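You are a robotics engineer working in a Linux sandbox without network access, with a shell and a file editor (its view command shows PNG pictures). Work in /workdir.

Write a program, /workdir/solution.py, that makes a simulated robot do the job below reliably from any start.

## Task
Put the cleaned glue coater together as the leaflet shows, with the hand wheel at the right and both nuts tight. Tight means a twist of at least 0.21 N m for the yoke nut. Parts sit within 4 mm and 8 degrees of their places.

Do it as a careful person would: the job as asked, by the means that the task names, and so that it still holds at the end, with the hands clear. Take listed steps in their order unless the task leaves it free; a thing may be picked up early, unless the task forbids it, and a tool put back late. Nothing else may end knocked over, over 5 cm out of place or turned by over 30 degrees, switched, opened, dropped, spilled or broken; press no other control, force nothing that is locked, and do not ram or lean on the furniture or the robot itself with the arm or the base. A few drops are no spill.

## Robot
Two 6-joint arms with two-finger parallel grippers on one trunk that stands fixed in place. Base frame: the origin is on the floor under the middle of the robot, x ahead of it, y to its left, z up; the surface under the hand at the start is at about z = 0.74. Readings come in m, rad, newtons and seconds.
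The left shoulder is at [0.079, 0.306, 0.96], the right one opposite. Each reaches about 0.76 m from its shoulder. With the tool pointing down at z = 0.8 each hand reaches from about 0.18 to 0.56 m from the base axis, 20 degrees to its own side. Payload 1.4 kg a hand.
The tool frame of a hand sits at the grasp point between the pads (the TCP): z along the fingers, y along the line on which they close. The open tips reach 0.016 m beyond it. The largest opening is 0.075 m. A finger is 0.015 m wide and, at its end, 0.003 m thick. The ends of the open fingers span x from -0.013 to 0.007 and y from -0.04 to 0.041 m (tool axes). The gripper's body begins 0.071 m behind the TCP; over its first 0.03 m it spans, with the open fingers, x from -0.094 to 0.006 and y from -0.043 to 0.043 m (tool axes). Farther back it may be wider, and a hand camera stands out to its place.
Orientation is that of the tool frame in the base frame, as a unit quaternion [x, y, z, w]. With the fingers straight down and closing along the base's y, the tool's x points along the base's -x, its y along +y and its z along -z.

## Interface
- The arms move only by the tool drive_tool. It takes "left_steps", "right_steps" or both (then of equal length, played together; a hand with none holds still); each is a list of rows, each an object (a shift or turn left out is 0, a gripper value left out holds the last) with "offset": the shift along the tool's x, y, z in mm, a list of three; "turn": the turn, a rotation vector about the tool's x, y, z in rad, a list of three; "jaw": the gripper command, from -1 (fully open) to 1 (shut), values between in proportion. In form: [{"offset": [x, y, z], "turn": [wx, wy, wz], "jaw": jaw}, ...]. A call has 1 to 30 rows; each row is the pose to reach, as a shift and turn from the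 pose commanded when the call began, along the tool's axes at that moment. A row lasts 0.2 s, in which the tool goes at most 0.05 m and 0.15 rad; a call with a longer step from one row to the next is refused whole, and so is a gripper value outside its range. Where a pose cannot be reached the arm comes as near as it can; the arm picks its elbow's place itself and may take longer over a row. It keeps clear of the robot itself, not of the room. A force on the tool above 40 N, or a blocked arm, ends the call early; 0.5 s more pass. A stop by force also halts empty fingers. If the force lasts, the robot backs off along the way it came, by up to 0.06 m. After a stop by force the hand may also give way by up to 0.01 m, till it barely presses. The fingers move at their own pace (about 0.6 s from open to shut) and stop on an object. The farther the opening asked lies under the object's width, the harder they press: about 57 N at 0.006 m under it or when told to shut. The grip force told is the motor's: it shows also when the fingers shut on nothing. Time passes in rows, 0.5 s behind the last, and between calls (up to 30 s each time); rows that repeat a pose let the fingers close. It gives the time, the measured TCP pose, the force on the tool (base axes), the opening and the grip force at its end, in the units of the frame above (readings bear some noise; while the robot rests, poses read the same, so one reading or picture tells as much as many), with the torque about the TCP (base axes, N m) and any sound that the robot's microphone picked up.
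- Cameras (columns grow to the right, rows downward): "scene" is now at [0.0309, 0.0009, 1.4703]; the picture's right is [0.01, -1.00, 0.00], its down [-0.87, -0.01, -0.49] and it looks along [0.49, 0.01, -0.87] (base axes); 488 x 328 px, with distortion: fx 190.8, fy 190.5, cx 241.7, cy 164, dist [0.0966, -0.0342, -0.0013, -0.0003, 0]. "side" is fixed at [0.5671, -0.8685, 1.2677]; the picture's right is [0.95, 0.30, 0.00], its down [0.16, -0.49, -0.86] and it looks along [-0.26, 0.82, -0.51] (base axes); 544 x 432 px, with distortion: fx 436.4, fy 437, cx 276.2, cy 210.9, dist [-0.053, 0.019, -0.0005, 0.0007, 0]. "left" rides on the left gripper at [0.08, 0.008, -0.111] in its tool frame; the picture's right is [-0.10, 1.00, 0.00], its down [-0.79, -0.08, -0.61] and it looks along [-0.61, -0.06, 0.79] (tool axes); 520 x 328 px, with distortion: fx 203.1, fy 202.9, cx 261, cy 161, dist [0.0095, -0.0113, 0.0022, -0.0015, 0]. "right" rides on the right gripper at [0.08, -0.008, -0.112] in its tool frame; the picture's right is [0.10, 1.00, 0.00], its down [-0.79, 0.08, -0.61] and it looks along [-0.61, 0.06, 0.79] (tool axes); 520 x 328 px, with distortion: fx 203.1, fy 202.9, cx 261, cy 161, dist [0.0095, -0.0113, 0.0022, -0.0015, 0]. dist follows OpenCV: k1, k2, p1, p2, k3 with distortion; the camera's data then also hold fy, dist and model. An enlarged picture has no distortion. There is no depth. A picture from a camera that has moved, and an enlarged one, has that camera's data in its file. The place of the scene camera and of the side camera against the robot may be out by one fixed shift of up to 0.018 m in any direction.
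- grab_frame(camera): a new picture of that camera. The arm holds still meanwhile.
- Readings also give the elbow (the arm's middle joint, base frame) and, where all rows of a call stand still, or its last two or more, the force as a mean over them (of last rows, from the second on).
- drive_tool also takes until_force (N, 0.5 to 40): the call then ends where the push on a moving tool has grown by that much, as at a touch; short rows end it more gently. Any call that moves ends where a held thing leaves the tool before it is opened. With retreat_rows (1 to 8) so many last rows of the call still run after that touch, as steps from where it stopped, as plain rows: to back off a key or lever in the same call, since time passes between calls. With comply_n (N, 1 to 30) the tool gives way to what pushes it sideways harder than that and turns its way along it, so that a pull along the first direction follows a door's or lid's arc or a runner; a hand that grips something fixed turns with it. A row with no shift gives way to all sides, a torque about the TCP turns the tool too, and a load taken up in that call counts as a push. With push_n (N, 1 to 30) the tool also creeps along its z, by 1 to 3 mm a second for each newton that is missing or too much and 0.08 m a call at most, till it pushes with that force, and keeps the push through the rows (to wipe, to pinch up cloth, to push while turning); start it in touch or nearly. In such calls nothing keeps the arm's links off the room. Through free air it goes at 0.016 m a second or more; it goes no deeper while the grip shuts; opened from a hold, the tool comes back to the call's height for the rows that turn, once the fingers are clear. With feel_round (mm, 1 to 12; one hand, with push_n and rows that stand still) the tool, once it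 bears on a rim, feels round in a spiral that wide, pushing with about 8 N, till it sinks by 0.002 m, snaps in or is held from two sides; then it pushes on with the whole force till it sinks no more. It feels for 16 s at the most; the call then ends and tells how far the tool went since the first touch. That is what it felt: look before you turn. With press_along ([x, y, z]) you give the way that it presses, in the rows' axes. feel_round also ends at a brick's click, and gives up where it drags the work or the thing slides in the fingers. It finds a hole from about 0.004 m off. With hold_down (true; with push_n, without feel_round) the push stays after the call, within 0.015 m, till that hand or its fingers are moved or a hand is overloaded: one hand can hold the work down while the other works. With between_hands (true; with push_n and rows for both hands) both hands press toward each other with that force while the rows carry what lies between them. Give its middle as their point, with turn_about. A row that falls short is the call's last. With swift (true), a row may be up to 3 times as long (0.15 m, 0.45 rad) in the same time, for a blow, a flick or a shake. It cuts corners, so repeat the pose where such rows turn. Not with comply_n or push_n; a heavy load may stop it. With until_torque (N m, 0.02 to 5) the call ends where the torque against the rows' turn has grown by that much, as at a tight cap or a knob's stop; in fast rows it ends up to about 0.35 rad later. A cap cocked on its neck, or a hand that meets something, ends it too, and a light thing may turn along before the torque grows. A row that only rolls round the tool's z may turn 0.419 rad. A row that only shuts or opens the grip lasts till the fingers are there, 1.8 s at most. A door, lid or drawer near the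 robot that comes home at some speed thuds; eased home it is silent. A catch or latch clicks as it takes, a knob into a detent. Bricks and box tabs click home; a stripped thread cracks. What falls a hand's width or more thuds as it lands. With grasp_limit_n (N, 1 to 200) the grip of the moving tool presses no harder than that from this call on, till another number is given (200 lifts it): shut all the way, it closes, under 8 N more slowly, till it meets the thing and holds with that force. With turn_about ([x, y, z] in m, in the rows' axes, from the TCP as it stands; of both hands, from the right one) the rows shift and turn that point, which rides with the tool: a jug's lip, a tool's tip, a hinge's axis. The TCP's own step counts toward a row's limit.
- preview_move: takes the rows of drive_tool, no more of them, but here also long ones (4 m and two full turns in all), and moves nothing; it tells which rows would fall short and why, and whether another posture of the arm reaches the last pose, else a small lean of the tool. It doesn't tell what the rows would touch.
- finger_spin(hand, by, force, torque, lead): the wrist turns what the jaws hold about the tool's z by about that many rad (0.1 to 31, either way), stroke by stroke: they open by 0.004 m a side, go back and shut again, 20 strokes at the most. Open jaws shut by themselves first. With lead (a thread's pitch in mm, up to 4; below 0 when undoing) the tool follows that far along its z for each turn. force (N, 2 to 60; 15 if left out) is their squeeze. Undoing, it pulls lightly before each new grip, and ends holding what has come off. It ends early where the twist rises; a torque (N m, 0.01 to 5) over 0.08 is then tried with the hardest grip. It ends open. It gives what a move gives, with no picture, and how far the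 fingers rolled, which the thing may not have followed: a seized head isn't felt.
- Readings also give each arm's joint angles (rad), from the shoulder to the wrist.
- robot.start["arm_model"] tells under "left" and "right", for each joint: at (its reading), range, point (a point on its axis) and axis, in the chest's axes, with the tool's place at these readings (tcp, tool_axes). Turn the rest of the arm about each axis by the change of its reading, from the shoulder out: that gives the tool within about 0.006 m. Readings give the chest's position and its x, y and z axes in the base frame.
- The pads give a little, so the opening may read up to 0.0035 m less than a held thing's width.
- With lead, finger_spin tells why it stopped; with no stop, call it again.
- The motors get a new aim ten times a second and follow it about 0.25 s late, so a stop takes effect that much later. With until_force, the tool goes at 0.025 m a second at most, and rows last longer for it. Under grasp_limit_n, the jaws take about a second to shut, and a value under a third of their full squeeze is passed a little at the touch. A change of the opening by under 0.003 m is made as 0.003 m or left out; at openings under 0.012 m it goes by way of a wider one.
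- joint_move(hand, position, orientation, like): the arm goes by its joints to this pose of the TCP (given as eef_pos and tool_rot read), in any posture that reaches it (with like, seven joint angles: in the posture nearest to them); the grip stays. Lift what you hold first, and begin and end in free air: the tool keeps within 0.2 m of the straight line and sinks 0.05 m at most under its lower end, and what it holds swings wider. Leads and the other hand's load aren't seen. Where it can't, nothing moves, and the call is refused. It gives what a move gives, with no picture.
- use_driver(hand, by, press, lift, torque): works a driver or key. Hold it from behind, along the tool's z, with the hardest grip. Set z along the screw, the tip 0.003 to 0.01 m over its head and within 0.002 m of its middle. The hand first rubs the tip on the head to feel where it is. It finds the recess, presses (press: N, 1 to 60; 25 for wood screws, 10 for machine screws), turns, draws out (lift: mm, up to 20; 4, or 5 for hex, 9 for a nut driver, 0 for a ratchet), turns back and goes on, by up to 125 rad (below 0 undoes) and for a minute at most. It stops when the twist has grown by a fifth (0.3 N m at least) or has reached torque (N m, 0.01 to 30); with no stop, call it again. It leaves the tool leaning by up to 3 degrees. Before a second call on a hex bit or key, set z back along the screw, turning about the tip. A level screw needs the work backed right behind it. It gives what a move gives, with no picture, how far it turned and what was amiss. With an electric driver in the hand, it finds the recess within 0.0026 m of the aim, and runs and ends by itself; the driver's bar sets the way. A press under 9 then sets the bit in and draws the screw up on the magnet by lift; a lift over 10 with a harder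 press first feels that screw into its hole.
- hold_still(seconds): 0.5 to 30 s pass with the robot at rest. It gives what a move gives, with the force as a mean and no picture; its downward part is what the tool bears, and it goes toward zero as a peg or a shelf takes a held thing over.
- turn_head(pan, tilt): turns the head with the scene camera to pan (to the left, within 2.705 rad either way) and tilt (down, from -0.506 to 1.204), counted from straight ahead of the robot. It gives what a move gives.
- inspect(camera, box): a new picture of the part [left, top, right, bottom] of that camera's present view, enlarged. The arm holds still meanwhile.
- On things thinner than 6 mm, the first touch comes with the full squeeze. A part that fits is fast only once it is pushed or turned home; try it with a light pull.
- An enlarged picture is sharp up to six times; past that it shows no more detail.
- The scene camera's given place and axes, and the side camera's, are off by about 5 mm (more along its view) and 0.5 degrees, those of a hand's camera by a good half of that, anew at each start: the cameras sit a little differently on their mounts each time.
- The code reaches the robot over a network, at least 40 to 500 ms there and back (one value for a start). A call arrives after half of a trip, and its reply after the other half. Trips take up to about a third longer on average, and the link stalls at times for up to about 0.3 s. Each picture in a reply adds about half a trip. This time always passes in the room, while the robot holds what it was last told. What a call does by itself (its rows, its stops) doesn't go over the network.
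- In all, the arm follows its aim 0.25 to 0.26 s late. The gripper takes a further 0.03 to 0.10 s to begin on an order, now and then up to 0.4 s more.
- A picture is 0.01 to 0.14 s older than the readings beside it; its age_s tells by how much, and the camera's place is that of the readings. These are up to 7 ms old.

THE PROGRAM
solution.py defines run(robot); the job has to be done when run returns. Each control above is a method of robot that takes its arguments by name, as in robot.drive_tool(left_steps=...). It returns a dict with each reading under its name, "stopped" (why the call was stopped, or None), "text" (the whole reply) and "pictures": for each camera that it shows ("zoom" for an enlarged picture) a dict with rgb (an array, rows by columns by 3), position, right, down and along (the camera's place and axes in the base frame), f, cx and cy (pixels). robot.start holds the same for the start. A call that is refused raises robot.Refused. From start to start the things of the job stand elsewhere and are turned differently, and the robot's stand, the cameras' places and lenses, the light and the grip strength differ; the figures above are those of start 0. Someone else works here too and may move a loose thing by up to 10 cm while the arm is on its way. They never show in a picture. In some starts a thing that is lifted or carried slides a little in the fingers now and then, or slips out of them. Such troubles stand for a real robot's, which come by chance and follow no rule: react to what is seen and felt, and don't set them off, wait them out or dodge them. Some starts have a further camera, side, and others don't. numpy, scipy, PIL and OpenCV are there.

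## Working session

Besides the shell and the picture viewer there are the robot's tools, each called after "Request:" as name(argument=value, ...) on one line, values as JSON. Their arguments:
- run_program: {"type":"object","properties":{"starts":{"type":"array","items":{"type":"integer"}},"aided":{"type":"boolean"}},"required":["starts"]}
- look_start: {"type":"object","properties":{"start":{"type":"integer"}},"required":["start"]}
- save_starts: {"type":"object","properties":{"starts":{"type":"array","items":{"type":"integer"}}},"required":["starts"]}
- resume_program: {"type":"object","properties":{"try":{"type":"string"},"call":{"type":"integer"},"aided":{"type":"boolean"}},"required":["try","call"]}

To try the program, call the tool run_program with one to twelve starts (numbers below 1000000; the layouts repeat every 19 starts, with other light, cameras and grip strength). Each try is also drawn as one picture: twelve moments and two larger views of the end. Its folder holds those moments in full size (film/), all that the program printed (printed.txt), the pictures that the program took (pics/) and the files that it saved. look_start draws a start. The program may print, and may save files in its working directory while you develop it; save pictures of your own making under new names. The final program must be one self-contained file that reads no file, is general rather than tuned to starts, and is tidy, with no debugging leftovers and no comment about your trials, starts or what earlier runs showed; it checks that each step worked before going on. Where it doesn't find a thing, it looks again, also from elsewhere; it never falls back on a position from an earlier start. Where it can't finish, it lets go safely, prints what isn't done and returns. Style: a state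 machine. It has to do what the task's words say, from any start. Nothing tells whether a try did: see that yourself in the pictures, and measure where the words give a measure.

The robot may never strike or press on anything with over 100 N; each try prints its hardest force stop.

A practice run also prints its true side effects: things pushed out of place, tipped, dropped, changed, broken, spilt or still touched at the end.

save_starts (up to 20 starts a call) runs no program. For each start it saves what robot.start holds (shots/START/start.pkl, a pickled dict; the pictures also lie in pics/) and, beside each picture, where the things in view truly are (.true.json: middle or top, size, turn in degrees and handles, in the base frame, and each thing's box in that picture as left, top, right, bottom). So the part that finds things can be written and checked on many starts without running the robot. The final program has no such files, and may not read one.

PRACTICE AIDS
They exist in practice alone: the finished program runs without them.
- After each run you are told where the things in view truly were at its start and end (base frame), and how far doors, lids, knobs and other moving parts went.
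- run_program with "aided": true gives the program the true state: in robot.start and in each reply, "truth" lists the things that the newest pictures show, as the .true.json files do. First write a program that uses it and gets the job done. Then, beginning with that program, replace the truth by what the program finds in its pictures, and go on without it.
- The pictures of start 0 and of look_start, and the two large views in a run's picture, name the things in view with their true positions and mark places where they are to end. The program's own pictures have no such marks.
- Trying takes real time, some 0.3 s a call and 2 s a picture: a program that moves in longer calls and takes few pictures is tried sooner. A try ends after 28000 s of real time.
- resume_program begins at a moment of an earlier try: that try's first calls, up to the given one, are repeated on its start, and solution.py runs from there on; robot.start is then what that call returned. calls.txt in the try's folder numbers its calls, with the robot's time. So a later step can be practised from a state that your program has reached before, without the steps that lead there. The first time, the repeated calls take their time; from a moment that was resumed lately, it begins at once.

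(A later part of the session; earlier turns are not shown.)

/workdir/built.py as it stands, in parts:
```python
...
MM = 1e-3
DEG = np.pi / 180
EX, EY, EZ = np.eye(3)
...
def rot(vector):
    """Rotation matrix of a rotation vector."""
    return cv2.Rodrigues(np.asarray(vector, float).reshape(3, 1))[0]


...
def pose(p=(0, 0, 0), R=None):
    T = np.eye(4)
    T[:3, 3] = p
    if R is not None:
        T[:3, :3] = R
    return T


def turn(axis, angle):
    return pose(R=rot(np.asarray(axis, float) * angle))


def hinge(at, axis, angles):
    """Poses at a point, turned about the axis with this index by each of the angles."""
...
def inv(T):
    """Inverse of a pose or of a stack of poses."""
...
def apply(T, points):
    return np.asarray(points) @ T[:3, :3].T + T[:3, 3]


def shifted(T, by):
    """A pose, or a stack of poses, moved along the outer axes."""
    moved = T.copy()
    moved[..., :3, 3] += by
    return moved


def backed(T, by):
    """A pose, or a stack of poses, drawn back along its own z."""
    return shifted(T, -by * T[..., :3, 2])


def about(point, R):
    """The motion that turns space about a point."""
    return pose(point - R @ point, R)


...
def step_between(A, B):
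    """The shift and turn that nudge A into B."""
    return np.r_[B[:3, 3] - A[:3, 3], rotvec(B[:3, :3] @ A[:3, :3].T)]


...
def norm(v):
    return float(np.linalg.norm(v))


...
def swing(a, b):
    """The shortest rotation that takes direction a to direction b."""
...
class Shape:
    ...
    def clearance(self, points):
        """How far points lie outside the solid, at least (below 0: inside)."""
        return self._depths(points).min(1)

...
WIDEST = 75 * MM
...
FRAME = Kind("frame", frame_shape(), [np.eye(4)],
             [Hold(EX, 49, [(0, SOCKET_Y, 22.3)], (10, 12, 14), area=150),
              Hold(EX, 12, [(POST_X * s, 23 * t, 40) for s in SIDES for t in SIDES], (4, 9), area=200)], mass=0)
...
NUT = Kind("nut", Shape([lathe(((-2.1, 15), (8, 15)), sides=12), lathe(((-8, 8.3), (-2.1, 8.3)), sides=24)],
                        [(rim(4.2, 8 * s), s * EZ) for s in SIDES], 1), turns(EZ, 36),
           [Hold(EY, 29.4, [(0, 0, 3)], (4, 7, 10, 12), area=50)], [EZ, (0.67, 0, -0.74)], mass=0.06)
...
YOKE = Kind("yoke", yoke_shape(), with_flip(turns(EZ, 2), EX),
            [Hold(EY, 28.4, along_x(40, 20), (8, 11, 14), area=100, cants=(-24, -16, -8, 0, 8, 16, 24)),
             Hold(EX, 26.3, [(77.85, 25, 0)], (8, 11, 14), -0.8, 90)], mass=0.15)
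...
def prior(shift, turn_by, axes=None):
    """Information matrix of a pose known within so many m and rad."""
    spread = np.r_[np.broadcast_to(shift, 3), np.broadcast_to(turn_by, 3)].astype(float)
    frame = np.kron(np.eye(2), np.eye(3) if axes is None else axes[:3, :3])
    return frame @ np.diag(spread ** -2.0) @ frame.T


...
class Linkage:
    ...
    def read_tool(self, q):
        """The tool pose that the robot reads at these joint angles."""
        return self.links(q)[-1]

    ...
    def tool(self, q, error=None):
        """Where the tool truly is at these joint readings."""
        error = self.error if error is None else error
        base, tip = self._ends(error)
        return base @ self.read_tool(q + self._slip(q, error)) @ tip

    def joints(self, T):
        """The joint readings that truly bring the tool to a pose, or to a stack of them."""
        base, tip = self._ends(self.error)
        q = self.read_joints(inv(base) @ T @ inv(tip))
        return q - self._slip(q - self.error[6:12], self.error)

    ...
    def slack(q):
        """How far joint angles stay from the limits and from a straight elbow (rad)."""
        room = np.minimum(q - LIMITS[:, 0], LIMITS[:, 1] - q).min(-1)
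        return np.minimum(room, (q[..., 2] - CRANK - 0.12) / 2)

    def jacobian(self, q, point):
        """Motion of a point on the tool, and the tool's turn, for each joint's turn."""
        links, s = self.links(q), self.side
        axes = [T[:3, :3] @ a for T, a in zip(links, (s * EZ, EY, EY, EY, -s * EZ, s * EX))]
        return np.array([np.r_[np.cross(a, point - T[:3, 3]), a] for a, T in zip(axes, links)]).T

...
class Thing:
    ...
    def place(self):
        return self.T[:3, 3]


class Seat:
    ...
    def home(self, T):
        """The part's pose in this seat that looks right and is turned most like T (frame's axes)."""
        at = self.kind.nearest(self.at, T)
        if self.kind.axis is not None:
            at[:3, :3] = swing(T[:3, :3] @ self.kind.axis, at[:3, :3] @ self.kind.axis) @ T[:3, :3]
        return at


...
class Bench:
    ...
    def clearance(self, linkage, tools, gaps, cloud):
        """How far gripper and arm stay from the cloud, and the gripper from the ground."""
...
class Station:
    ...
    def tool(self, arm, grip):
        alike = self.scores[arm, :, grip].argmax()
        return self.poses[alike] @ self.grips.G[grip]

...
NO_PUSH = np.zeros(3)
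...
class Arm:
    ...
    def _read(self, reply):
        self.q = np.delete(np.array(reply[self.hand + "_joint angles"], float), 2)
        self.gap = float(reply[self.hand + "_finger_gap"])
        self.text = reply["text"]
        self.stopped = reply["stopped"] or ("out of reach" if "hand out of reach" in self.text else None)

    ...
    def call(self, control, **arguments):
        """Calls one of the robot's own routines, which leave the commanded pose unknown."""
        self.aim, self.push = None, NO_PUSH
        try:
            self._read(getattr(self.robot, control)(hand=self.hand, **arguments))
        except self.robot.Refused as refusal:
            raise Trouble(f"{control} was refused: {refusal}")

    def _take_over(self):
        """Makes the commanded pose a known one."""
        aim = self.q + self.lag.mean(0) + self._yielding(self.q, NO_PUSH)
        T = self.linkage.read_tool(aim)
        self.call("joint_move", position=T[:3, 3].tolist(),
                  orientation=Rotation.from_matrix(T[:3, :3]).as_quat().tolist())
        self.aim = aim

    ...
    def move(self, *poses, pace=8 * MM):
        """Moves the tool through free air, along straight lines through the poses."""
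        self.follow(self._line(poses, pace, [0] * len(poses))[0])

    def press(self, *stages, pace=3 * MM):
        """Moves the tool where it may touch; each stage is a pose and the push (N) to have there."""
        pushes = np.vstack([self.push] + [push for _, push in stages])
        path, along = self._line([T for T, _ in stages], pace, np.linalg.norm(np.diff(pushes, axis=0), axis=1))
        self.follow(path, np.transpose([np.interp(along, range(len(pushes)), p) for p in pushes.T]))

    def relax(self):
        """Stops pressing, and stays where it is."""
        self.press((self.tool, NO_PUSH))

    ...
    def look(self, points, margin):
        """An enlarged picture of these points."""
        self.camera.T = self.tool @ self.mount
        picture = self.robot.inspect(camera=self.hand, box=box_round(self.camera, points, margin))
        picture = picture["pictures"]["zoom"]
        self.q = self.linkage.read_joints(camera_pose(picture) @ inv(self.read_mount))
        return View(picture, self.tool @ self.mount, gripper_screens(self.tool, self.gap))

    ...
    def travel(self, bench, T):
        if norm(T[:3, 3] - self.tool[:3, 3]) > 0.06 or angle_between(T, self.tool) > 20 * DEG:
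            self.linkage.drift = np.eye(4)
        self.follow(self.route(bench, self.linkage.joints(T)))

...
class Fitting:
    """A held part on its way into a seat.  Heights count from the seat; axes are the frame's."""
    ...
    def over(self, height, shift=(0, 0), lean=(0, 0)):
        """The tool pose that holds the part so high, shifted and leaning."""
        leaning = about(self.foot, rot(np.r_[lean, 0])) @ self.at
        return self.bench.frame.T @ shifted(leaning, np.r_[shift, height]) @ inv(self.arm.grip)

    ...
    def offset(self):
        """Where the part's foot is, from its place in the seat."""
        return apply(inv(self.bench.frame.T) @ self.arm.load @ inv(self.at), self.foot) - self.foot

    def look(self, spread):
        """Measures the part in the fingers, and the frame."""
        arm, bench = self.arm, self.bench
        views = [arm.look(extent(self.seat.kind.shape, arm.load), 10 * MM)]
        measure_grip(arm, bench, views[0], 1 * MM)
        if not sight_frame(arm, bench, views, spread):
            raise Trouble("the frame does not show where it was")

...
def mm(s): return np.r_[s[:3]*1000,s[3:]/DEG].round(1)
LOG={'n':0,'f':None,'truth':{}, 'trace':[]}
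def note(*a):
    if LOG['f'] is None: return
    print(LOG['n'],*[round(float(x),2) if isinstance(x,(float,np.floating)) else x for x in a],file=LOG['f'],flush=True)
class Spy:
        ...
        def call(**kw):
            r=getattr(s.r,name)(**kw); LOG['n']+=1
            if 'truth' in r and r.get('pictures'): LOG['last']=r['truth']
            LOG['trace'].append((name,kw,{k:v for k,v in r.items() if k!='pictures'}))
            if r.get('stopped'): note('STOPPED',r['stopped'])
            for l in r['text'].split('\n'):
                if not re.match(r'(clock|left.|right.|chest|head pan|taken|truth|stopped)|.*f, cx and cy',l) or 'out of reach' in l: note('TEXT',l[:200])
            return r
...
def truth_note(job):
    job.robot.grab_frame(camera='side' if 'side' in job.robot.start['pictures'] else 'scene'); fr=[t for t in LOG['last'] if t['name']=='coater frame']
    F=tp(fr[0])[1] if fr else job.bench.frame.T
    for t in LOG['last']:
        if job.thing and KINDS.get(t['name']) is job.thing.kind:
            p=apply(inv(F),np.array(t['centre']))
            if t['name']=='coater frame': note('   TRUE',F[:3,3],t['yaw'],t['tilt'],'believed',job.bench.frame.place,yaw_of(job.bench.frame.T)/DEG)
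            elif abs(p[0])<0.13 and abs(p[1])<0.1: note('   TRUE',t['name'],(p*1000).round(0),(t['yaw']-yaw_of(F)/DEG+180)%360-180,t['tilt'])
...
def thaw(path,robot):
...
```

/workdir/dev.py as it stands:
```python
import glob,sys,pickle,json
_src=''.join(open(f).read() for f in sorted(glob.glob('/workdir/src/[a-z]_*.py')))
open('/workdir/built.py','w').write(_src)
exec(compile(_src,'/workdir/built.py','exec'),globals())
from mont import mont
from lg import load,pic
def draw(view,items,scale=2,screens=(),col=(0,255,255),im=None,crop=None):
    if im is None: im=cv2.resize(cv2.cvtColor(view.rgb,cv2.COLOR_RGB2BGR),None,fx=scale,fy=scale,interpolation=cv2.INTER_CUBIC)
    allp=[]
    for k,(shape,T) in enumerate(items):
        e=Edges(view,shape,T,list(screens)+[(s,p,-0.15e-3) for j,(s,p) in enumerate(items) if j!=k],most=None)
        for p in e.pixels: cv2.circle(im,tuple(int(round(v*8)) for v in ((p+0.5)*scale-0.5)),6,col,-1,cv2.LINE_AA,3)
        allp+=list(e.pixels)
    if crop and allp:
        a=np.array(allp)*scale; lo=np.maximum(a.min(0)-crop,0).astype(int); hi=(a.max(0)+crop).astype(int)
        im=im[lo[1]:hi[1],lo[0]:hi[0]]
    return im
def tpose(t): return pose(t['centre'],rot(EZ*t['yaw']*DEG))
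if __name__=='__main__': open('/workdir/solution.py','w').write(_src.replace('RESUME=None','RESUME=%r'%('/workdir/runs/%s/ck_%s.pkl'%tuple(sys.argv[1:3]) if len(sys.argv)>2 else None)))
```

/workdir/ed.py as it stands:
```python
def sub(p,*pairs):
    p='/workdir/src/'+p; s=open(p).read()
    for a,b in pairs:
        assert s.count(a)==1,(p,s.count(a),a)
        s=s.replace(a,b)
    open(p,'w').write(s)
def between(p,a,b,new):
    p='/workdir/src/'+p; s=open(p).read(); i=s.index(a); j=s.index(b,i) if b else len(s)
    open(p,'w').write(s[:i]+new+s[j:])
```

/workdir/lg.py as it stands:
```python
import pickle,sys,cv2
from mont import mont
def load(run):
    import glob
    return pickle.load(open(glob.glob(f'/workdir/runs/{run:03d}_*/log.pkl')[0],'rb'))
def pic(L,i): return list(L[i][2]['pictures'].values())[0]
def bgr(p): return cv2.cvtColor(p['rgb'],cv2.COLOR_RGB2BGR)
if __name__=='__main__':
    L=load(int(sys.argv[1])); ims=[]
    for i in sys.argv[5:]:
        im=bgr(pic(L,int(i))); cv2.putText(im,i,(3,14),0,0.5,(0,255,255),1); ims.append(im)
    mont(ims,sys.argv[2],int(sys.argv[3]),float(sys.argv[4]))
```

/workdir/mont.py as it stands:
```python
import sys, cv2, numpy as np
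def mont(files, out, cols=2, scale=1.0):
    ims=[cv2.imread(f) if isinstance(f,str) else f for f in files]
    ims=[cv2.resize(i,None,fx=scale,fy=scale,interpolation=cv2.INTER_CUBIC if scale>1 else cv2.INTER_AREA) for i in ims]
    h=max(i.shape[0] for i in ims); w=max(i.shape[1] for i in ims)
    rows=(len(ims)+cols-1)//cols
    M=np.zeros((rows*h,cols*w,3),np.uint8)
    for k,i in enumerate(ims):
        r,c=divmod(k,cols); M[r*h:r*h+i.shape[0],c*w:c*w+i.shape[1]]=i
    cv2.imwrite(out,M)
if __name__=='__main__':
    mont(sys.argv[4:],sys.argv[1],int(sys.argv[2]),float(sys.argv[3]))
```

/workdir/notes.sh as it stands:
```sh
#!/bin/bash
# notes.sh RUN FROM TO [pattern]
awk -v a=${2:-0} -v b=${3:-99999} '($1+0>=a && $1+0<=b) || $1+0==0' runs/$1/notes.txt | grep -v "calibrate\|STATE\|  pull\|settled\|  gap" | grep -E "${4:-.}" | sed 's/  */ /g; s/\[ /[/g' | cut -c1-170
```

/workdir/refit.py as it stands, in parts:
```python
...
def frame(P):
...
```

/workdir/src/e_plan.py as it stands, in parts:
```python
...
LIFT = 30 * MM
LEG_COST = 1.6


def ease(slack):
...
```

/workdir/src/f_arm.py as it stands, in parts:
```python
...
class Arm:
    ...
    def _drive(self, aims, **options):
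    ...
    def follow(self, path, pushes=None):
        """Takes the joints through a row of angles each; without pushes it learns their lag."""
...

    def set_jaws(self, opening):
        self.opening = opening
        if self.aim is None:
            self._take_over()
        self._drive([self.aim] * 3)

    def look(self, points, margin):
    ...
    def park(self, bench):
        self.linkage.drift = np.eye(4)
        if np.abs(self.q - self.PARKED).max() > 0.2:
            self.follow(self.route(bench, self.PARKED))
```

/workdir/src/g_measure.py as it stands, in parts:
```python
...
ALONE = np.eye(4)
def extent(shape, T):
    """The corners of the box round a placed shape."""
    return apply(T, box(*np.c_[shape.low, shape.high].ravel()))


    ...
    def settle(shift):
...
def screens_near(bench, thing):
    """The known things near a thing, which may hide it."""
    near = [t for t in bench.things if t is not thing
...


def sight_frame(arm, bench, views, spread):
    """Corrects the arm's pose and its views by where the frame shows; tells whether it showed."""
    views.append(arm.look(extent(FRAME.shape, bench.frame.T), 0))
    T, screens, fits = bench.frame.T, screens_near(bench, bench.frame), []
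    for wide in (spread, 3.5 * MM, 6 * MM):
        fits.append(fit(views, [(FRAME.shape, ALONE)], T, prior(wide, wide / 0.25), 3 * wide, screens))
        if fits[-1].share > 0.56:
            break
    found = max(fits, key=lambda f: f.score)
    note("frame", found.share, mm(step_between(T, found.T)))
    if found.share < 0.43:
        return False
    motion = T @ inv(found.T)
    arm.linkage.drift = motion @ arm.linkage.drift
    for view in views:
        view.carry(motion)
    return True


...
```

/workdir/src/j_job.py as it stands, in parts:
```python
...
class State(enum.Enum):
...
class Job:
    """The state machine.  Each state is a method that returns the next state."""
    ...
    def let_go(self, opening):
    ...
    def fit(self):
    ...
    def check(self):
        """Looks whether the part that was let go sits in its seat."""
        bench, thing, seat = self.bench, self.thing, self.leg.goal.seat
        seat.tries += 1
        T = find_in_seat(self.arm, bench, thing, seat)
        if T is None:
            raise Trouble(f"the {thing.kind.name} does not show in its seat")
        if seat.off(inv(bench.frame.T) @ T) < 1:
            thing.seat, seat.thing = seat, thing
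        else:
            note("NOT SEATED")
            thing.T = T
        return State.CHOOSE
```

View /workdir/v/a.png

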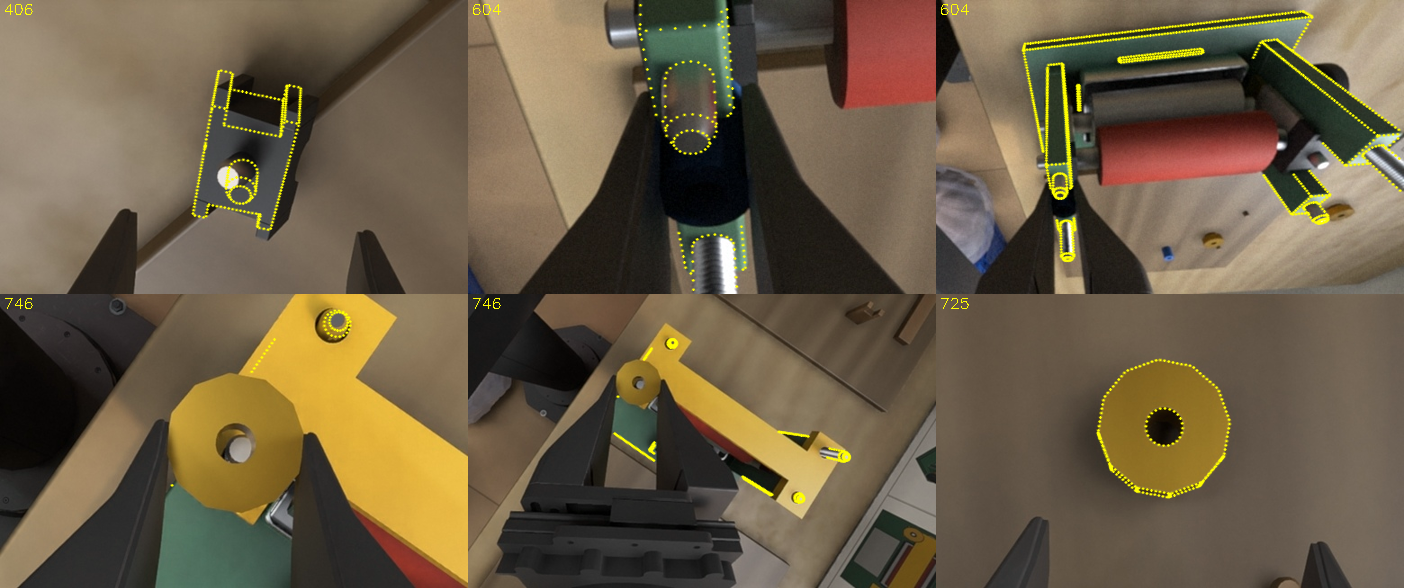

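```bash
cd /workdir; cat > /tmp/e3.py <<'EOF'
import sys; sys.path.insert(0,'/workdir')
from ed import *
sub('g_measure.py',('''    T, screens, fits = bench.frame.T, screens_near(bench, bench.frame), []
    for wide in (spread, 3.5 * MM, 6 * MM):
        fits.append(fit(views, [(FRAME.shape, ALONE)], T, prior(wide, wide / 0.25), 3 * wide, screens))
''','''    T, screens, fits = bench.frame.T, screens_near(bench, bench.frame), []
    bodies = [(FRAME.shape, ALONE)] + [(YOKE.shape, inv(T) @ t.T) for t in bench.things if t.kind is YOKE and t.seat]
    screens = [s for s in screens if all(s[0] is not shape for shape, _ in bodies)]
    for wide in (spread, 3.5 * MM, 6 * MM):
        fits.append(fit(views, bodies, T, prior(wide, wide / 0.25), 3 * wide, screens))
'''))
sub('j_job.py',('''            thing.seat, seat.thing = seat, thing
''','''            thing.seat, seat.thing = seat, thing
            thing.T = shifted(thing.T, (T[:3, 3] - thing.place) * 0.5)
'''))
EOF
python3 /tmp/e3.py; cat > src/y_exp.py <<'EOF'

def feel(arm,wide,push):
    if arm.aim is None: arm._take_over()
    jaw=float(np.clip(1-2*arm.opening/WIDEST,-1,1))
    arm._read(arm.robot.drive_tool(**{arm.hand+'_steps':[{'jaw':jaw}]*3},push_n=push,feel_round=wide,press_along=(arm.tool[:3,:3].T@-EZ).tolist()))
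    arm.aim=None; arm.push=NO_PUSH
def xfit(job):
    f=Fitting(job.arm,job.bench,job.leg); arm=job.arm; seat=f.seat; b=job.bench
    arm.travel(b,f.over(seat.clear)); f.look(2.5*MM); arm.move(f.over(seat.mouth+6*MM)); f.look(1*MM)
    for k in range(4):
        arm.settle(f.over(seat.mouth+3*MM),0.7*MM); note('hover',(f.offset-seat.mouth*EZ)/MM)
        feel(arm,4,6); note('felt',(f.offset-seat.mouth*EZ)/MM)
        f.look(1.5*MM); note('seen',(f.offset-seat.mouth*EZ)/MM)
        if k<3: arm.press((f.over(seat.mouth+6*MM,f.offset[:2]),NO_PUSH))
    job.let_go(50*MM); truth_note(job)
    return State.SCREW
def xscrew(job):
    arm=job.arm; b=job.bench; seat=job.leg.goal.seat; thing=job.thing
    top=apply(b.frame.T,np.r_[seat.at[:2,3],0]); z=thing.place[2]+3*MM
    q=arm.linkage.joints(pose(np.r_[top[:2],z+0.006],rot(EY*np.pi))); q[5]=0; R=arm.linkage.tool(q)[:3,:3]
    G=pose(np.r_[top[:2],z+0.008],swing(R[:,2],-EZ)@R); G=G@pose((1.0*MM,0,0))
    arm.opening=45*MM; arm.travel(b,backed(G,0.04))
    views=[arm.look(extent(NUT.shape,thing.T),0.01)]; sight_frame(arm,b,views,2*MM)
    fo=fit(views[:1],[(NUT.shape,ALONE)],thing.T,prior(2*MM,3*DEG),5*MM,screens_near(b,thing)); note('nut',fo.share,mm(step_between(b.frame.T@seat.home(inv(b.frame.T)@fo.T),fo.T)))
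    arm.move(G); arm.settle(G); note('at',mm(step_between(G,arm.tool)))
    for k in range(5):
        arm.call('finger_spin',by=12.5,lead=1.25,torque=0.3)
        note('spun',mm(step_between(G,arm.tool))); truth_note(job)
        v=arm.look(extent(NUT.shape,thing.T),0.02); fo=fit([v],[(NUT.shape,ALONE)],fo.T,prior(2*MM,3*DEG),8*MM,screens_near(b,thing)); note('nut',fo.share,mm(step_between(b.frame.T@seat.home(inv(b.frame.T)@fo.T),fo.T)))
    return State.END
Job.fit=xfit; Job.screw=xscrew
EOF
python3 dev.py 019_start11 730
```

```text
(no output)
```

Request:
resume_program(try="019_start11", call=730, aided=true)

```text
start 11: the program ran to its end; ended at 1488 s after 61 calls; force stops 0; side effects: none; picture: runs/020_start11/film.png
truly, at the start (base frame, m): coater frame middle [0.499, 0.113, 0.814], turned -1.0 degrees; glue trough middle [0.324, 0.551, 0.757], turned 3.0 degrees; feed table middle [0.301, 0.294, 0.773], turned 98.0 degrees; steel roller middle [0.43, 0.382, 0.777], turned -90.0 degrees; rubber roller middle [0.51, 0.393, 0.777], turned -90.0 degrees; yoke middle [0.584, 0.383, 0.761], turned -90.0 degrees; lower bearing middle [0.3, -0.164, 0.757], turned -178.0 degrees; middle bearing middle [0.588, -0.322, 0.77], turned 36.0 degrees; upper bearing middle [0.396, -0.348, 0.759], turned 128.0 degrees; spring sleeve middle [0.289, -0.075, 0.759], turned -49.0 degrees; lower bearing middle [0.439, -0.076, 0.757], turned -44.0 degrees; middle bearing middle [0.331, -0.331, 0.77], turned -35.0 degrees; upper bearing middle [0.419, -0.253, 0.761], turned -153.0 degrees; spring sleeve middle [0.475, -0.231, 0.759], turned -135.0 degrees; yoke nut middle [0.705, -0.155, 0.748], turned 88.0 degrees; yoke nut middle [0.538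, -0.195, 0.757], turned 30.0 degrees
truly, at the end (base frame, m): coater frame middle [0.395, 0.046, 0.814], turned -1.0 degrees; glue trough middle [0.394, 0.065, 0.765], turned -1.0 degrees; feed table middle [0.301, 0.294, 0.773], turned 98.0 degrees; steel roller middle [0.404, 0.064, 0.784], turned 0.0 degrees; rubber roller middle [0.394, 0.064, 0.825], turned 0.0 degrees; yoke middle [0.395, 0.064, 0.868], turned 179.0 degrees; lower bearing middle [0.316, 0.064, 0.776], turned 180.0 degrees; middle bearing middle [0.473, 0.064, 0.805], turned 180.0 degrees; upper bearing middle [0.317, 0.065, 0.838], turned 180.0 degrees; spring sleeve middle [0.317, 0.064, 0.851], turned 14.0 degrees; lower bearing middle [0.473, 0.063, 0.776], turned 0.0 degrees; middle bearing middle [0.317, 0.065, 0.805], turned 0.0 degrees; upper bearing middle [0.472, 0.064, 0.838], turned -1.0 degrees; spring sleeve middle [0.472, 0.064, 0.851], turned 19.0 degrees; yoke nut middle [0.705, -0.155, 0.748], turned 88.0 degrees; yoke nut middle [0.327, -0.139, 0.757], turned -14.0 degrees
```

```bash
cd /workdir; ./notes.sh 020_start11 0 9999 | grep -v " grip \| frame " ; grep TEXT runs/020_start11/notes.txt | cut -c150-260
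```

```text
738 hover [0.156 0.155 3.619]
739 STOPPED stopped in row 3 (right hand): it sank and bears again, or is held from two sides; the commanded pose is now the measured one
739 TEXT the right tool went since the first touch: [-0.0109, 0.0054, -0.0057]
739 felt [-10.853 12.505 -4.377]
741 seen [-8.766 10.905 -4.499]
746 hover [-0.583 0.164 3.23 ]
747 TEXT the right tool went since the first touch: [0.0011, 0.0, -0.0005]
747 felt [3.522 2.74 -1.63 ]
749 seen [1.956 4.095 0.525]
754 hover [-1.397 -0.155 3.615]
755 TEXT the right tool went since the first touch: [0.0014, 0.0001, -0.0008]
755 felt [5.195 4.396 0.833]
757 seen [5.962 2.948 0.378]
762 hover [0.595 0.626 3.735]
763 TEXT the right tool went since the first touch: [0.0005, -0.002, -0.0007]
763 felt [4.784 1.783 0.951]
765 seen [5.37 0.498 0.618]
768 TEXT heard: thud
774 nut 0.07 [6.4 -2.4 18.3 5.3 -0.9 0. ]
776 at [-0. -0.9 -0.1 -0.2 0.1 -0.1]
777 STOPPED the jaws are shut, and hold nothing
777 TEXT fingers rolled: 0.0
777 TEXT strokes: 0
777 spun [1.4 -0.7 4.1 -0.3 -0.4 -0.1]
779 nut 0.1 [7.7 -1.1 19.2 4.9 -1.5 0. ]
780 STOPPED the jaws are shut, and hold nothing
780 TEXT fingers rolled: 0.0
780 TEXT strokes: 0
780 spun [1.4 -0.7 4.1 -0.3 -0.4 -0.1]
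782 nut 0.1 [7.8 -1.1 19.1 4.6 -2.2 -0. ]
783 STOPPED the jaws are shut, and hold nothing
783 TEXT fingers rolled: 0.0
783 TEXT strokes: 0
783 spun [1.4 -0.6 4.9 -0.2 -0.5 -0.1]
785 nut 0.11 [7.8 -0.9 19.1 4.5 -2.5 -0. ]
786 STOPPED the jaws are shut, and hold nothing
786 TEXT fingers rolled: 0.0
786 TEXT strokes: 0
786 spun [1.4 -0.6 4.9 -0.2 -0.5 -0.1]
788 nut 0.1 [7.8 -1.1 19. 4.4 -2.4 -0. ]
789 STOPPED the jaws are shut, and hold nothing
789 TEXT fingers rolled: 0.0
789 TEXT strokes: 0
789 spun [1.4 -0.6 4.9 -0.2 -0.5 -0.1]
791 nut 0.1 [7.8 -1.4 19. 4.3 -2.5 -0. ]
```

```bash
cd /workdir; python3 - <<'EOF'
s=open('/workdir/src/y_exp.py').read()
a=s.index('def feel'); b=s.index('def xscrew')
s=s[:a]+'''def xfit(job):
    f=Fitting(job.arm,job.bench,job.leg); arm=job.arm; seat=f.seat; b=job.bench
    arm.travel(b,f.over(seat.clear)); f.look(2.5*MM); arm.move(f.over(seat.mouth+6*MM)); f.look(1*MM)
    ok=0
    for k in range(9):
        arm.move(f.over(seat.mouth+3*MM),pace=2*MM); arm.settle(f.over(seat.mouth+3*MM),0.8*MM); h=(f.offset-seat.mouth*EZ)/MM
        arm.press((f.over(seat.mouth-2*MM),NO_PUSH),pace=1*MM); c=(f.offset-seat.mouth*EZ)/MM
        arm.press((f.over(seat.mouth-9*MM),NO_PUSH),pace=2*MM); d=(f.offset-seat.mouth*EZ)/MM
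        arm.relax(); f.look(1.5*MM); e=(f.offset-seat.mouth*EZ)/MM; note('peck',h,c,d,'seen',e)
        if k>3 and norm(e[:2])<1.3 and e[2]<-1.2: break
        arm.press((f.over(seat.mouth+6*MM,f.offset[:2]),NO_PUSH)); f.look(1*MM)
    job.let_go(50*MM); truth_note(job)
    return State.SCREW
'''+s[b:]
s=s.replace("note('spun',","assert 'hold nothing' not in arm.text; note('spun',")
open('/workdir/src/y_exp.py','w').write(s)
EOF
python3 dev.py 019_start11 730
```

```text
(no output)
```

Request:
resume_program(try="019_start11", call=730, aided=true)

```text
start 11: the program ran to its end; ended at 1719 s after 78 calls; force stops 0; side effects: coater nut1 is still touched; picture: runs/021_start11/film.png
truly, at the start (base frame, m): coater frame middle [0.499, 0.113, 0.814], turned -1.0 degrees; glue trough middle [0.324, 0.551, 0.757], turned 3.0 degrees; feed table middle [0.301, 0.294, 0.773], turned 98.0 degrees; steel roller middle [0.43, 0.382, 0.777], turned -90.0 degrees; rubber roller middle [0.51, 0.393, 0.777], turned -90.0 degrees; yoke middle [0.584, 0.383, 0.761], turned -90.0 degrees; lower bearing middle [0.3, -0.164, 0.757], turned -178.0 degrees; middle bearing middle [0.588, -0.322, 0.77], turned 36.0 degrees; upper bearing middle [0.396, -0.348, 0.759], turned 128.0 degrees; spring sleeve middle [0.289, -0.075, 0.759], turned -49.0 degrees; lower bearing middle [0.439, -0.076, 0.757], turned -44.0 degrees; middle bearing middle [0.331, -0.331, 0.77], turned -35.0 degrees; upper bearing middle [0.419, -0.253, 0.761], turned -153.0 degrees; spring sleeve middle [0.475, -0.231, 0.759], turned -135.0 degrees; yoke nut middle [0.705, -0.155, 0.748], turned 88.0 degrees; yoke nut middle [0.538, -0.195, 0.757], turned 30.0 degrees
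truly, at the end (base frame, m): coater frame middle [0.394, 0.046, 0.814], turned -1.0 degrees; glue trough middle [0.394, 0.064, 0.765], turned -1.0 degrees; feed table middle [0.301, 0.294, 0.773], turned 98.0 degrees; steel roller middle [0.404, 0.064, 0.784], turned 0.0 degrees; rubber roller middle [0.394, 0.064, 0.825], turned 0.0 degrees; yoke middle [0.395, 0.064, 0.868], turned 179.0 degrees; lower bearing middle [0.316, 0.064, 0.776], turned 180.0 degrees; middle bearing middle [0.473, 0.064, 0.805], turned 180.0 degrees; upper bearing middle [0.317, 0.065, 0.838], turned 180.0 degrees; lower bearing middle [0.473, 0.063, 0.776], turned 0.0 degrees; middle bearing middle [0.317, 0.065, 0.805], turned 0.0 degrees; upper bearing middle [0.472, 0.064, 0.838], turned 0.0 degrees; spring sleeve middle [0.472, 0.064, 0.851], turned 19.0 degrees; yoke nut middle [0.705, -0.155, 0.748], turned 88.0 degrees; bearing board middle [0.455, -0.185, 0.748], turned -90.0 degrees; roller board middle [0.459, 0.383, 0.76], turned -90.0 degrees
```

```bash
cd /workdir; ./notes.sh 021_start11 0 9999 | grep -v " grip \| frame " | sed 's/\(\.[0-9]\)[0-9]*/\1/g'
```

```text
742 peck [0.1 -0.4 3.2] [-0.7 0.9 -0.6] [-0.0 1.3 -7.4] seen [0.2 0.2 -7.6]
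752 peck [0.2 -0.0 2.4 ] [-1.0 -0.0 -1.0] [-0.3 0.9 -5.9] seen [0.4 -0.1 -4.6]
763 peck [-0.0 0.0 3.0 ] [-0.2 0.1 -1.0] [-0.9 0.9 -6.9] seen [0.4 -0.1 -5.9]
774 peck [-0.0 -0.1 2.3 ] [0.8 -0.2 -0.6] [-1.1 1.1 -7.2] seen [0.4 -0.1 -6.2]
783 peck [-0.0 -0.1 3.2] [0.4 -0.8 -0.8] [-0.9 1.6 -6.8] seen [0.5 0.0 -6.8]
787 TRUE yoke nut [-79. -21. 147.] 69.0 0
790 nut 0.8 [-0.1 0.6 8.3 0. 0.2 0. ]
793 at [-0.6 0.2 0.1 -0. 0. 0.1]
794 TEXT fingers rolled: 6.7
794 TEXT strokes: 6
794 spun [3.4 1.7 -12.5 1. -1.5 16.4]
795 TRUE yoke nut [-79. -21. 146.] 28.0 0
796 nut 0.6 [0.4 -0.4 5.3 -0.7 0.6 0. ]
797 TEXT fingers rolled: 8.3
797 TEXT strokes: 6
797 spun [3.2 -5.2 -18.3 4.9 1.3 -95.8]
798 TRUE yoke nut [-79. -21. 144.] -66.0 0
799 nut 0.8 [-0.7 0.7 3.9 -0.4 -0. -0. ]
800 TEXT fingers rolled: 9.4
800 TEXT strokes: 5
800 spun [4.4 3.8 -13.5 4.7 1.2 -99.8]
801 TRUE yoke nut [-79. -21. 142.] 109.0 0
802 nut 0.7 [-0.1 0.2 2.1 -0.5 0.4 0. ]
803 STOPPED the twist at the wrist rose to the torque asked for
803 TEXT fingers rolled: 1.4
803 TEXT strokes: 2
803 spun [2.2 -27.1 -20. 3.2 -4.6 41.4]
804 TRUE yoke nut [-78. -22. 142.] 28.0 0
805 nut 0.7 [0.2 -1. 1.2 -0.5 -0.1 -0. ]
806 TEXT fingers rolled: 0.0
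806 TEXT strokes: 0
806 spun [2.7 -35. -17.8 1.4 -4. 40.9]
807 TRUE yoke nut [-78. -22. 142.] 38.0 0
808 nut 0.1 [0.4 -0.8 1.4 -0.6 0.4 0. ]
```

```bash
cd /workdir; cat >> src/e_plan.py <<'EOF'


def plan_strokes(bench, linkages, seat):
    """The arm and the row of tool poses, turning clockwise about a nut's stud, that make the best stroke."""
    cloud, angles = bench.cloud([seat.thing]), np.arange(360, -361, -7.5) * DEG
    spins, best, merit = bench.frame.T @ seat.at @ hinge(3 * MM * EZ, 2, angles), None, 0.0
    for tilt, (arm, linkage) in itertools.product(np.arange(-20, 51, 10) * DEG, enumerate(linkages)):
        tools = spins @ turn(EY, np.pi - tilt) @ pose((1.5 * MM, 0, -10 * MM - 2 * MM * abs(np.sin(tilt))))
        q = linkage.joints(tools)
        good = np.minimum(linkage.slack(q), linkage.slack(linkage.joints(backed(tools, 40 * MM)))) > 0.07
        if good.any():
            good[good] = bench.clearance(linkage, tools[good], STROKE_OPENING, cloud)[0] > 1.5 * MM
        good[1:] &= np.abs(np.diff(q, axis=0)).max(1) < 0.3
        for first, last in np.flatnonzero(np.diff(np.r_[0, good, 0])).reshape(-1, 2):
            count = min(last - first, 21)
            worth = (count - 3) * np.cos(tilt) ** 4
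            if worth > merit:
                start = (first + last - count) // 2
                best, merit = (arm, tools[start:start + count]), worth
    return best
EOF
python3 - <<'EOF'
import sys; sys.path.insert(0,'/workdir')
from ed import *
sub('e_plan.py',('LEG_COST = 1.6\n','LEG_COST = 1.6\nSTROKE_OPENING = 46 * MM\n'))
sub('f_arm.py',('''    def set_jaws(self, opening):
        self.opening = opening
        if self.aim is None:
            self._take_over()
        self._drive([self.aim] * 3)
''','''    def set_jaws(self, opening, limit=200):
        """Moves the fingers, which press with the limit (N) at most."""
        self.opening = opening
        if self.aim is None:
            self._take_over()
        self._drive([self.aim] * 3, grasp_limit_n=limit)

    def twist(self, point, way):
        """The torque about the upright through a point that the joints' give tells, after a move this way."""
        given = self.aim - self.q - self.lag.mean(0) - way * (self.lag[1] - self.lag[0]) / 2
        noise = np.array([0.4, 0.6, 0.6, 0.05, 0.05, 0.04])
        slopes = self.linkage.jacobian(self.q, self.linkage.read_tool(self.q)[:3] @ inv(self.tool) @ np.r_[point, 1])
        slopes = slopes / noise
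        known = np.diag(np.array([5.0, 5.0, 5.0, 0.15, 0.15, 1.0]) ** -2)
        return np.linalg.solve(slopes @ slopes.T + known, slopes @ (given * self.STIFFNESS / noise))[5]
'''))
s=open('/workdir/src/y_exp.py').read()
s=s[:s.index('def xscrew')]+'''def xscrew(job):
    b=job.bench; seat=job.leg.goal.seat; thing=seat.thing=job.thing; thing.seat=seat
    k,tools=plan_strokes(b,job.linkages,seat); arm=job.arms[k]; job.arms[1-k].park(b)
    note('strokes',k,len(tools),np.degrees(np.arccos(-tools[0,2,2])))
    home=b.frame.T@seat.at; thing.T=shifted(home,8*MM*EZ)
    arm.opening=STROKE_OPENING; arm.travel(b,backed(shifted(tools[len(tools)//2],8*MM*EZ),0.04))
    def see():
        views=[arm.look(extent(NUT.shape,thing.T),0.01)]; sight_frame(arm,b,views,2*MM)
        fo=fit(views[:1],[(NUT.shape,ALONE)],thing.T,prior((.5*MM,.5*MM,2*MM),1*DEG),5*MM,screens_near(b,thing))
        h=fo.T[2,3]-home[2,3]; thing.T=shifted(home,h*EZ); note('nut',fo.share,h/MM); return h
    h=see(); arm.move(shifted(tools[len(tools)//2],h*EZ)); prev=None
    for n,lim in enumerate([12]*15+[20,20,30,30,45,200,200]):
        P=shifted(tools,h*EZ); path=arm.linkage.joints(P)
        arm.follow(np.vstack([path[::-1][(len(P)//2 if n==0 else 1):],path[0]])); m=mm(step_between(P[0],arm.tool))
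        arm.set_jaws(0.0,lim); g=arm.gap
        arm.follow(path[1:],np.tile(-1.0*EZ,(len(P)-1,1)))
        r=LOG['trace'][-1][2]; way=np.sign(path[-1]-path[-2])
        note('stroke',n,lim,m[:3],'gap',g/MM,arm.gap/MM,'twist',arm.twist(thing.place,way),r[arm.hand+'_moment'][2],r[arm.hand+'_grasp_force'],mm(step_between(P[-1],arm.tool)))
        arm.set_jaws(STROKE_OPENING); h=see(); truth_note(job)
    arm.move(backed(arm.tool,0.05))
    return State.END
Job.fit=xfit; Job.screw=xscrew
'''
open('/workdir/src/y_exp.py','w').write(s)
EOF
cat > /tmp/t2.py <<'EOF'
import sys; sys.path.insert(0,'/workdir')
from dev import *
job,st,n=thaw('/workdir/runs/021_start11/ck_787.pkl',None)
for seat in job.steps[8]:
    seat.thing=job.thing; t=time.time()
    k,tools=plan_strokes(job.bench,job.linkages,seat); print(k,len(tools),np.degrees(np.arccos(-tools[0,2,2])),time.time()-t); print(job.linkages[k].joints(tools)[::5])
EOF
OMP_NUM_THREADS=1 python3 /tmp/t2.py; python3 dev.py 021_start11 787
```

```text
0 21 0.2523933042640897 0.2029867172241211
[[ 1.046  0.649  1.298  1.154  1.583 -1.301]
 [ 1.013  0.759  1.114  1.231  1.582 -0.679]
 [ 0.957  0.817  1.013  1.275  1.58  -0.081]
 [ 0.898  0.79   1.06   1.254  1.579  0.514]
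 [ 0.854  0.696  1.224  1.185  1.577  1.124]]
1 21 10.247045695377931 0.10908150672912598
[[ 0.444  0.808  1.016  1.283  1.71   1.354]
 [ 0.452  0.802  1.029  1.18   1.654  0.703]
 [ 0.465  0.799  1.035  1.133  1.553  0.068]
 [ 0.479  0.8    1.033  1.161  1.447 -0.565]
 [ 0.488  0.804  1.022  1.253  1.376 -1.212]]
```

Request:
resume_program(try="021_start11", call=787, aided=true)

```text
start 11: the program ran to its end; ended at 1674 s after 113 calls; force stops 0; side effects: coater nut1 is still touched; picture: runs/022_start11/film.png
truly, at the start (base frame, m): coater frame middle [0.499, 0.113, 0.814], turned -1.0 degrees; glue trough middle [0.324, 0.551, 0.757], turned 3.0 degrees; feed table middle [0.301, 0.294, 0.773], turned 98.0 degrees; steel roller middle [0.43, 0.382, 0.777], turned -90.0 degrees; rubber roller middle [0.51, 0.393, 0.777], turned -90.0 degrees; yoke middle [0.584, 0.383, 0.761], turned -90.0 degrees; lower bearing middle [0.3, -0.164, 0.757], turned -178.0 degrees; middle bearing middle [0.588, -0.322, 0.77], turned 36.0 degrees; upper bearing middle [0.396, -0.348, 0.759], turned 128.0 degrees; spring sleeve middle [0.289, -0.075, 0.759], turned -49.0 degrees; lower bearing middle [0.439, -0.076, 0.757], turned -44.0 degrees; middle bearing middle [0.331, -0.331, 0.77], turned -35.0 degrees; upper bearing middle [0.419, -0.253, 0.761], turned -153.0 degrees; spring sleeve middle [0.475, -0.231, 0.759], turned -135.0 degrees; yoke nut middle [0.705, -0.155, 0.748], turned 88.0 degrees; yoke nut middle [0.538, -0.195, 0.757], turned 30.0 degrees
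truly, at the end (base frame, m): coater frame middle [0.394, 0.046, 0.814], turned -1.0 degrees; glue trough middle [0.394, 0.064, 0.765], turned -1.0 degrees; feed table middle [0.301, 0.294, 0.773], turned 98.0 degrees; steel roller middle [0.404, 0.064, 0.784], turned 0.0 degrees; rubber roller middle [0.394, 0.064, 0.825], turned 0.0 degrees; yoke middle [0.395, 0.063, 0.867], turned 180.0 degrees; lower bearing middle [0.316, 0.064, 0.776], turned 180.0 degrees; middle bearing middle [0.473, 0.064, 0.805], turned 180.0 degrees; upper bearing middle [0.317, 0.065, 0.838], turned 180.0 degrees; spring sleeve middle [0.317, 0.064, 0.851], turned 14.0 degrees; lower bearing middle [0.473, 0.063, 0.776], turned 0.0 degrees; middle bearing middle [0.317, 0.065, 0.805], turned 0.0 degrees; upper bearing middle [0.472, 0.064, 0.838], turned 0.0 degrees; yoke nut middle [0.705, -0.155, 0.748], turned 88.0 degrees; yoke nut middle [0.316, 0.043, 0.879], turned 42.0 degrees; bearing board middle [0.455, -0.185, 0.748], turned -90.0 degrees
```

```bash
cd /workdir; ./notes.sh 022_start11 0 9999 | grep -v " grip \| frame " | cut -d' ' -f2- | tr '\n' ' ' | sed 's/stroke /\n/g; s/TRUE yoke nut//g'; grep -c . runs/022_start11/notes.txt; grep stroke runs/022_start11/notes.txt | sed 's/  */ /g' | cut -d' ' -f3-
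```

```text
strokes 0 21 0.25 nut 0.55 8.74 
0 12 [1.3 0.3 -0.4] gap 27.7 27.4 twist -0.15 0.05 13.3 [1.6 0.2 -0.8 0.2 -0.5 0.8] nut 0.63 7.03  [-79. -21. 146.] -82.0 0 
1 12 [-0.8 -1.4 -0.1] gap 29.3 28.9 twist -0.17 0.06 13.0 [-1.4 1.3 -0.6 0.3 0. 1.1] nut 0.52 6.52  [-79. -21. 146.] 132.0 0 
2 12 [-0.2 -0.7 -0.6] gap 29.3 29.3 twist -0.17 0.06 14.1 [-1.3 1.3 -0.5 0.4 0.2 1.1] nut 0.5 6.25  [-79. -21. 145.] -17.0 0 
3 12 [0.7 0.5 0.1] gap 28.1 27.7 twist -0.15 0.06 11.2 [-1.6 1.6 -0.5 0.2 0.2 1.1] nut 0.55 5.63  [-79. -22. 145.] -169.0 0 
4 12 [0.5 0.2 0.1] gap 28.9 28.5 twist -0.17 0.05 13.0 [-0.5 0.9 -0.7 0.2 0.1 1. ] nut 0.48 5.12  [-79. -22. 144.] 46.0 0 
5 12 [0.1 -0.4 0.3] gap 29.6 29.6 twist -0.17 0.06 11.3 [-1.2 0.8 -0.1 0.4 0.1 1. ] nut 0.48 4.64  [-79. -22. 144.] -103.0 0 
6 12 [0.7 0.8 0.9] gap 28.9 28.5 twist -0.11 0.09 14.1 [-0.9 1.1 -0.8 0.1 -0. 0.8] nut 0.48 3.96  [-79. -22. 143.] 106.0 0 
7 12 [-0.1 0. -1. ] gap 28.1 27.7 twist -0.15 0.02 11.6 [1.2 0.7 -0.8 0.3 -0.2 0.8] nut 0.67 3.21  [-79. -22. 143.] -36.0 0 
8 12 [0.2 0.1 0.1] gap 29.3 28.9 twist -0.13 0.05 13.3 [-1.1 1.6 -0.4 0.3 -0.1 0.9] nut 0.78 2.71  [-79. -22. 142.] 176.0 0 
9 12 [-0.6 -0.5 0.7] gap 29.6 29.6 twist -0.18 0.05 9.1 [-1.4 1.3 -0.1 0.2 0.2 1.2] nut 0.79 2.25  [-79. -22. 142.] 27.0 0 
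10 12 [0.3 1.2 -0.2] gap 27.7 27.7 twist -0.11 0.06 13.4 [-0.8 0.8 -1.6 0.3 0. 0.7] nut 0.69 1.8  [-79. -22. 141.] -125.0 0 
11 12 [-0.3 -0.5 -0.1] gap 29.3 28.5 twist -0.13 0.04 13.3 [-1.3 1.2 -1.3 0.3 0.2 0.8] nut 0.82 1.28  [-79. -22. 141.] 92.0 0 
12 12 [0.9 -0.3 0. ] gap 29.6 29.3 twist -0.17 0.01 15.0 [-1.4 0.8 -0.2 0.2 0.3 1. ] nut 0.79 0.84  [-78. -22. 140.] -56.0 0 
13 12 [-0.2 0.3 -0.4] gap 28.9 28.9 twist -0.13 0.03 13.6 [-0.9 1.2 -1.4 0.3 0.2 0.8] nut 0.79 0.26  [-78. -22. 140.] 152.0 0 
14 12 [-0. -0.8 -0. ] gap 28.1 27.7 twist -0.06 0.02 9.7 [-8.3 3. 0.4 0.5 1.7 0.8] nut 0.5 -0.02  [-78. -22. 139.] 49.0 0 STOPPED stopped in row 15 (right hand): the held thing left the tool; the commanded pose is now the measured one TROUBLE the right arm was stopped: stopped in row 15 (right hand): the held thing left the tool; the commanded pose is now the measured one 66
0 21 0.25
0 12 [ 1.3 0.3 -0.4] gap 27.7 27.4 twist -0.15 0.05 13.3 [ 1.6 0.2 -0.8 0.2 -0.5 0.8]
1 12 [-0.8 -1.4 -0.1] gap 29.3 28.9 twist -0.17 0.06 13.0 [-1.4 1.3 -0.6 0.3 0. 1.1]
2 12 [-0.2 -0.7 -0.6] gap 29.3 29.3 twist -0.17 0.06 14.1 [-1.3 1.3 -0.5 0.4 0.2 1.1]
3 12 [0.7 0.5 0.1] gap 28.1 27.7 twist -0.15 0.06 11.2 [-1.6 1.6 -0.5 0.2 0.2 1.1]
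4 12 [0.5 0.2 0.1] gap 28.9 28.5 twist -0.17 0.05 13.0 [-0.5 0.9 -0.7 0.2 0.1 1. ]
5 12 [ 0.1 -0.4 0.3] gap 29.6 29.6 twist -0.17 0.06 11.3 [-1.2 0.8 -0.1 0.4 0.1 1. ]
6 12 [0.7 0.8 0.9] gap 28.9 28.5 twist -0.11 0.09 14.1 [-0.9 1.1 -0.8 0.1 -0. 0.8]
7 12 [-0.1 0. -1. ] gap 28.1 27.7 twist -0.15 0.02 11.6 [ 1.2 0.7 -0.8 0.3 -0.2 0.8]
8 12 [0.2 0.1 0.1] gap 29.3 28.9 twist -0.13 0.05 13.3 [-1.1 1.6 -0.4 0.3 -0.1 0.9]
9 12 [-0.6 -0.5 0.7] gap 29.6 29.6 twist -0.18 0.05 9.1 [-1.4 1.3 -0.1 0.2 0.2 1.2]
10 12 [ 0.3 1.2 -0.2] gap 27.7 27.7 twist -0.11 0.06 13.4 [-0.8 0.8 -1.6 0.3 0. 0.7]
11 12 [-0.3 -0.5 -0.1] gap 29.3 28.5 twist -0.13 0.04 13.3 [-1.3 1.2 -1.3 0.3 0.2 0.8]
12 12 [ 0.9 -0.3 0. ] gap 29.6 29.3 twist -0.17 0.01 15.0 [-1.4 0.8 -0.2 0.2 0.3 1. ]
13 12 [-0.2 0.3 -0.4] gap 28.9 28.9 twist -0.13 0.03 13.6 [-0.9 1.2 -1.4 0.3 0.2 0.8]
14 12 [-0. -0.8 -0. ] gap 28.1 27.7 twist -0.06 0.02 9.7 [-8.3 3. 0.4 0.5 1.7 0.8]
```

```bash
cd /workdir; python3 - <<'EOF'
s=open('/workdir/src/y_exp.py').read()
a=s.index('    for n,lim in'); b=s.index('    arm.move(backed(arm.tool,0.05))')
s=s[:a]+'''    for n in range(16):
        P=shifted(tools,h*EZ); path=arm.linkage.joints(P)
        arm.follow(np.vstack([path[::-1][(len(P)//2 if n==0 else 1):],path[0]])); r=LOG['trace'][-1][2]; back=r[arm.hand+'_moment'][2]
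        arm.set_jaws(0.0)
        if h<0.6*MM: break
        arm.follow(path[1:],np.tile(-1.0*EZ,(len(P)-1,1)))
        r=LOG['trace'][-1][2]; way=np.sign(path[-1]-path[-2])
        note('stroke',n,back,'twist',arm.twist(thing.place,way),r[arm.hand+'_moment'][2],r[arm.hand+'_grasp_force'],arm.lag[:,5])
        arm.set_jaws(STROKE_OPENING); h=see() if n%3==0 or h<2*MM else h-0.52*MM
    for rep in range(3):
        a=0; tw=0
        while a<150 and tw<1.6:
            a+=7.5 if tw<0.27 else 2.5
            G=about(thing.place,rot(-EZ*a*DEG))@P[0]; q=arm.linkage.joints(G); way=np.sign(q-arm.q)
            arm.follow(np.array([(q+arm.q)/2 if tw<0.27 else q,q]),np.tile(-1.0*EZ,(2,1))); r=LOG['trace'][-1][2]; tw=-arm.twist(thing.place,way)
            y=None
            if tw>0.22:
                job.robot.grab_frame(camera=arm.hand); y=[t['yaw'] for t in LOG['last'] if t['name']=='yoke nut' and t['centre'][2]>0.85]
            note('step',a,tw,r[arm.hand+'_moment'][2],arm.gap/MM,mm(step_between(G,arm.tool))[[0,1,5]],y)
        arm.set_jaws(STROKE_OPENING); h=see()
        if tw>=1.6: break
        arm.follow(np.vstack([path[::-1][1:],path[0]])); arm.set_jaws(0.0)
'''+s[b:]
open('/workdir/src/y_exp.py','w').write(s)
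EOF
python3 dev.py 021_start11 787
```

```text
(no output)
```

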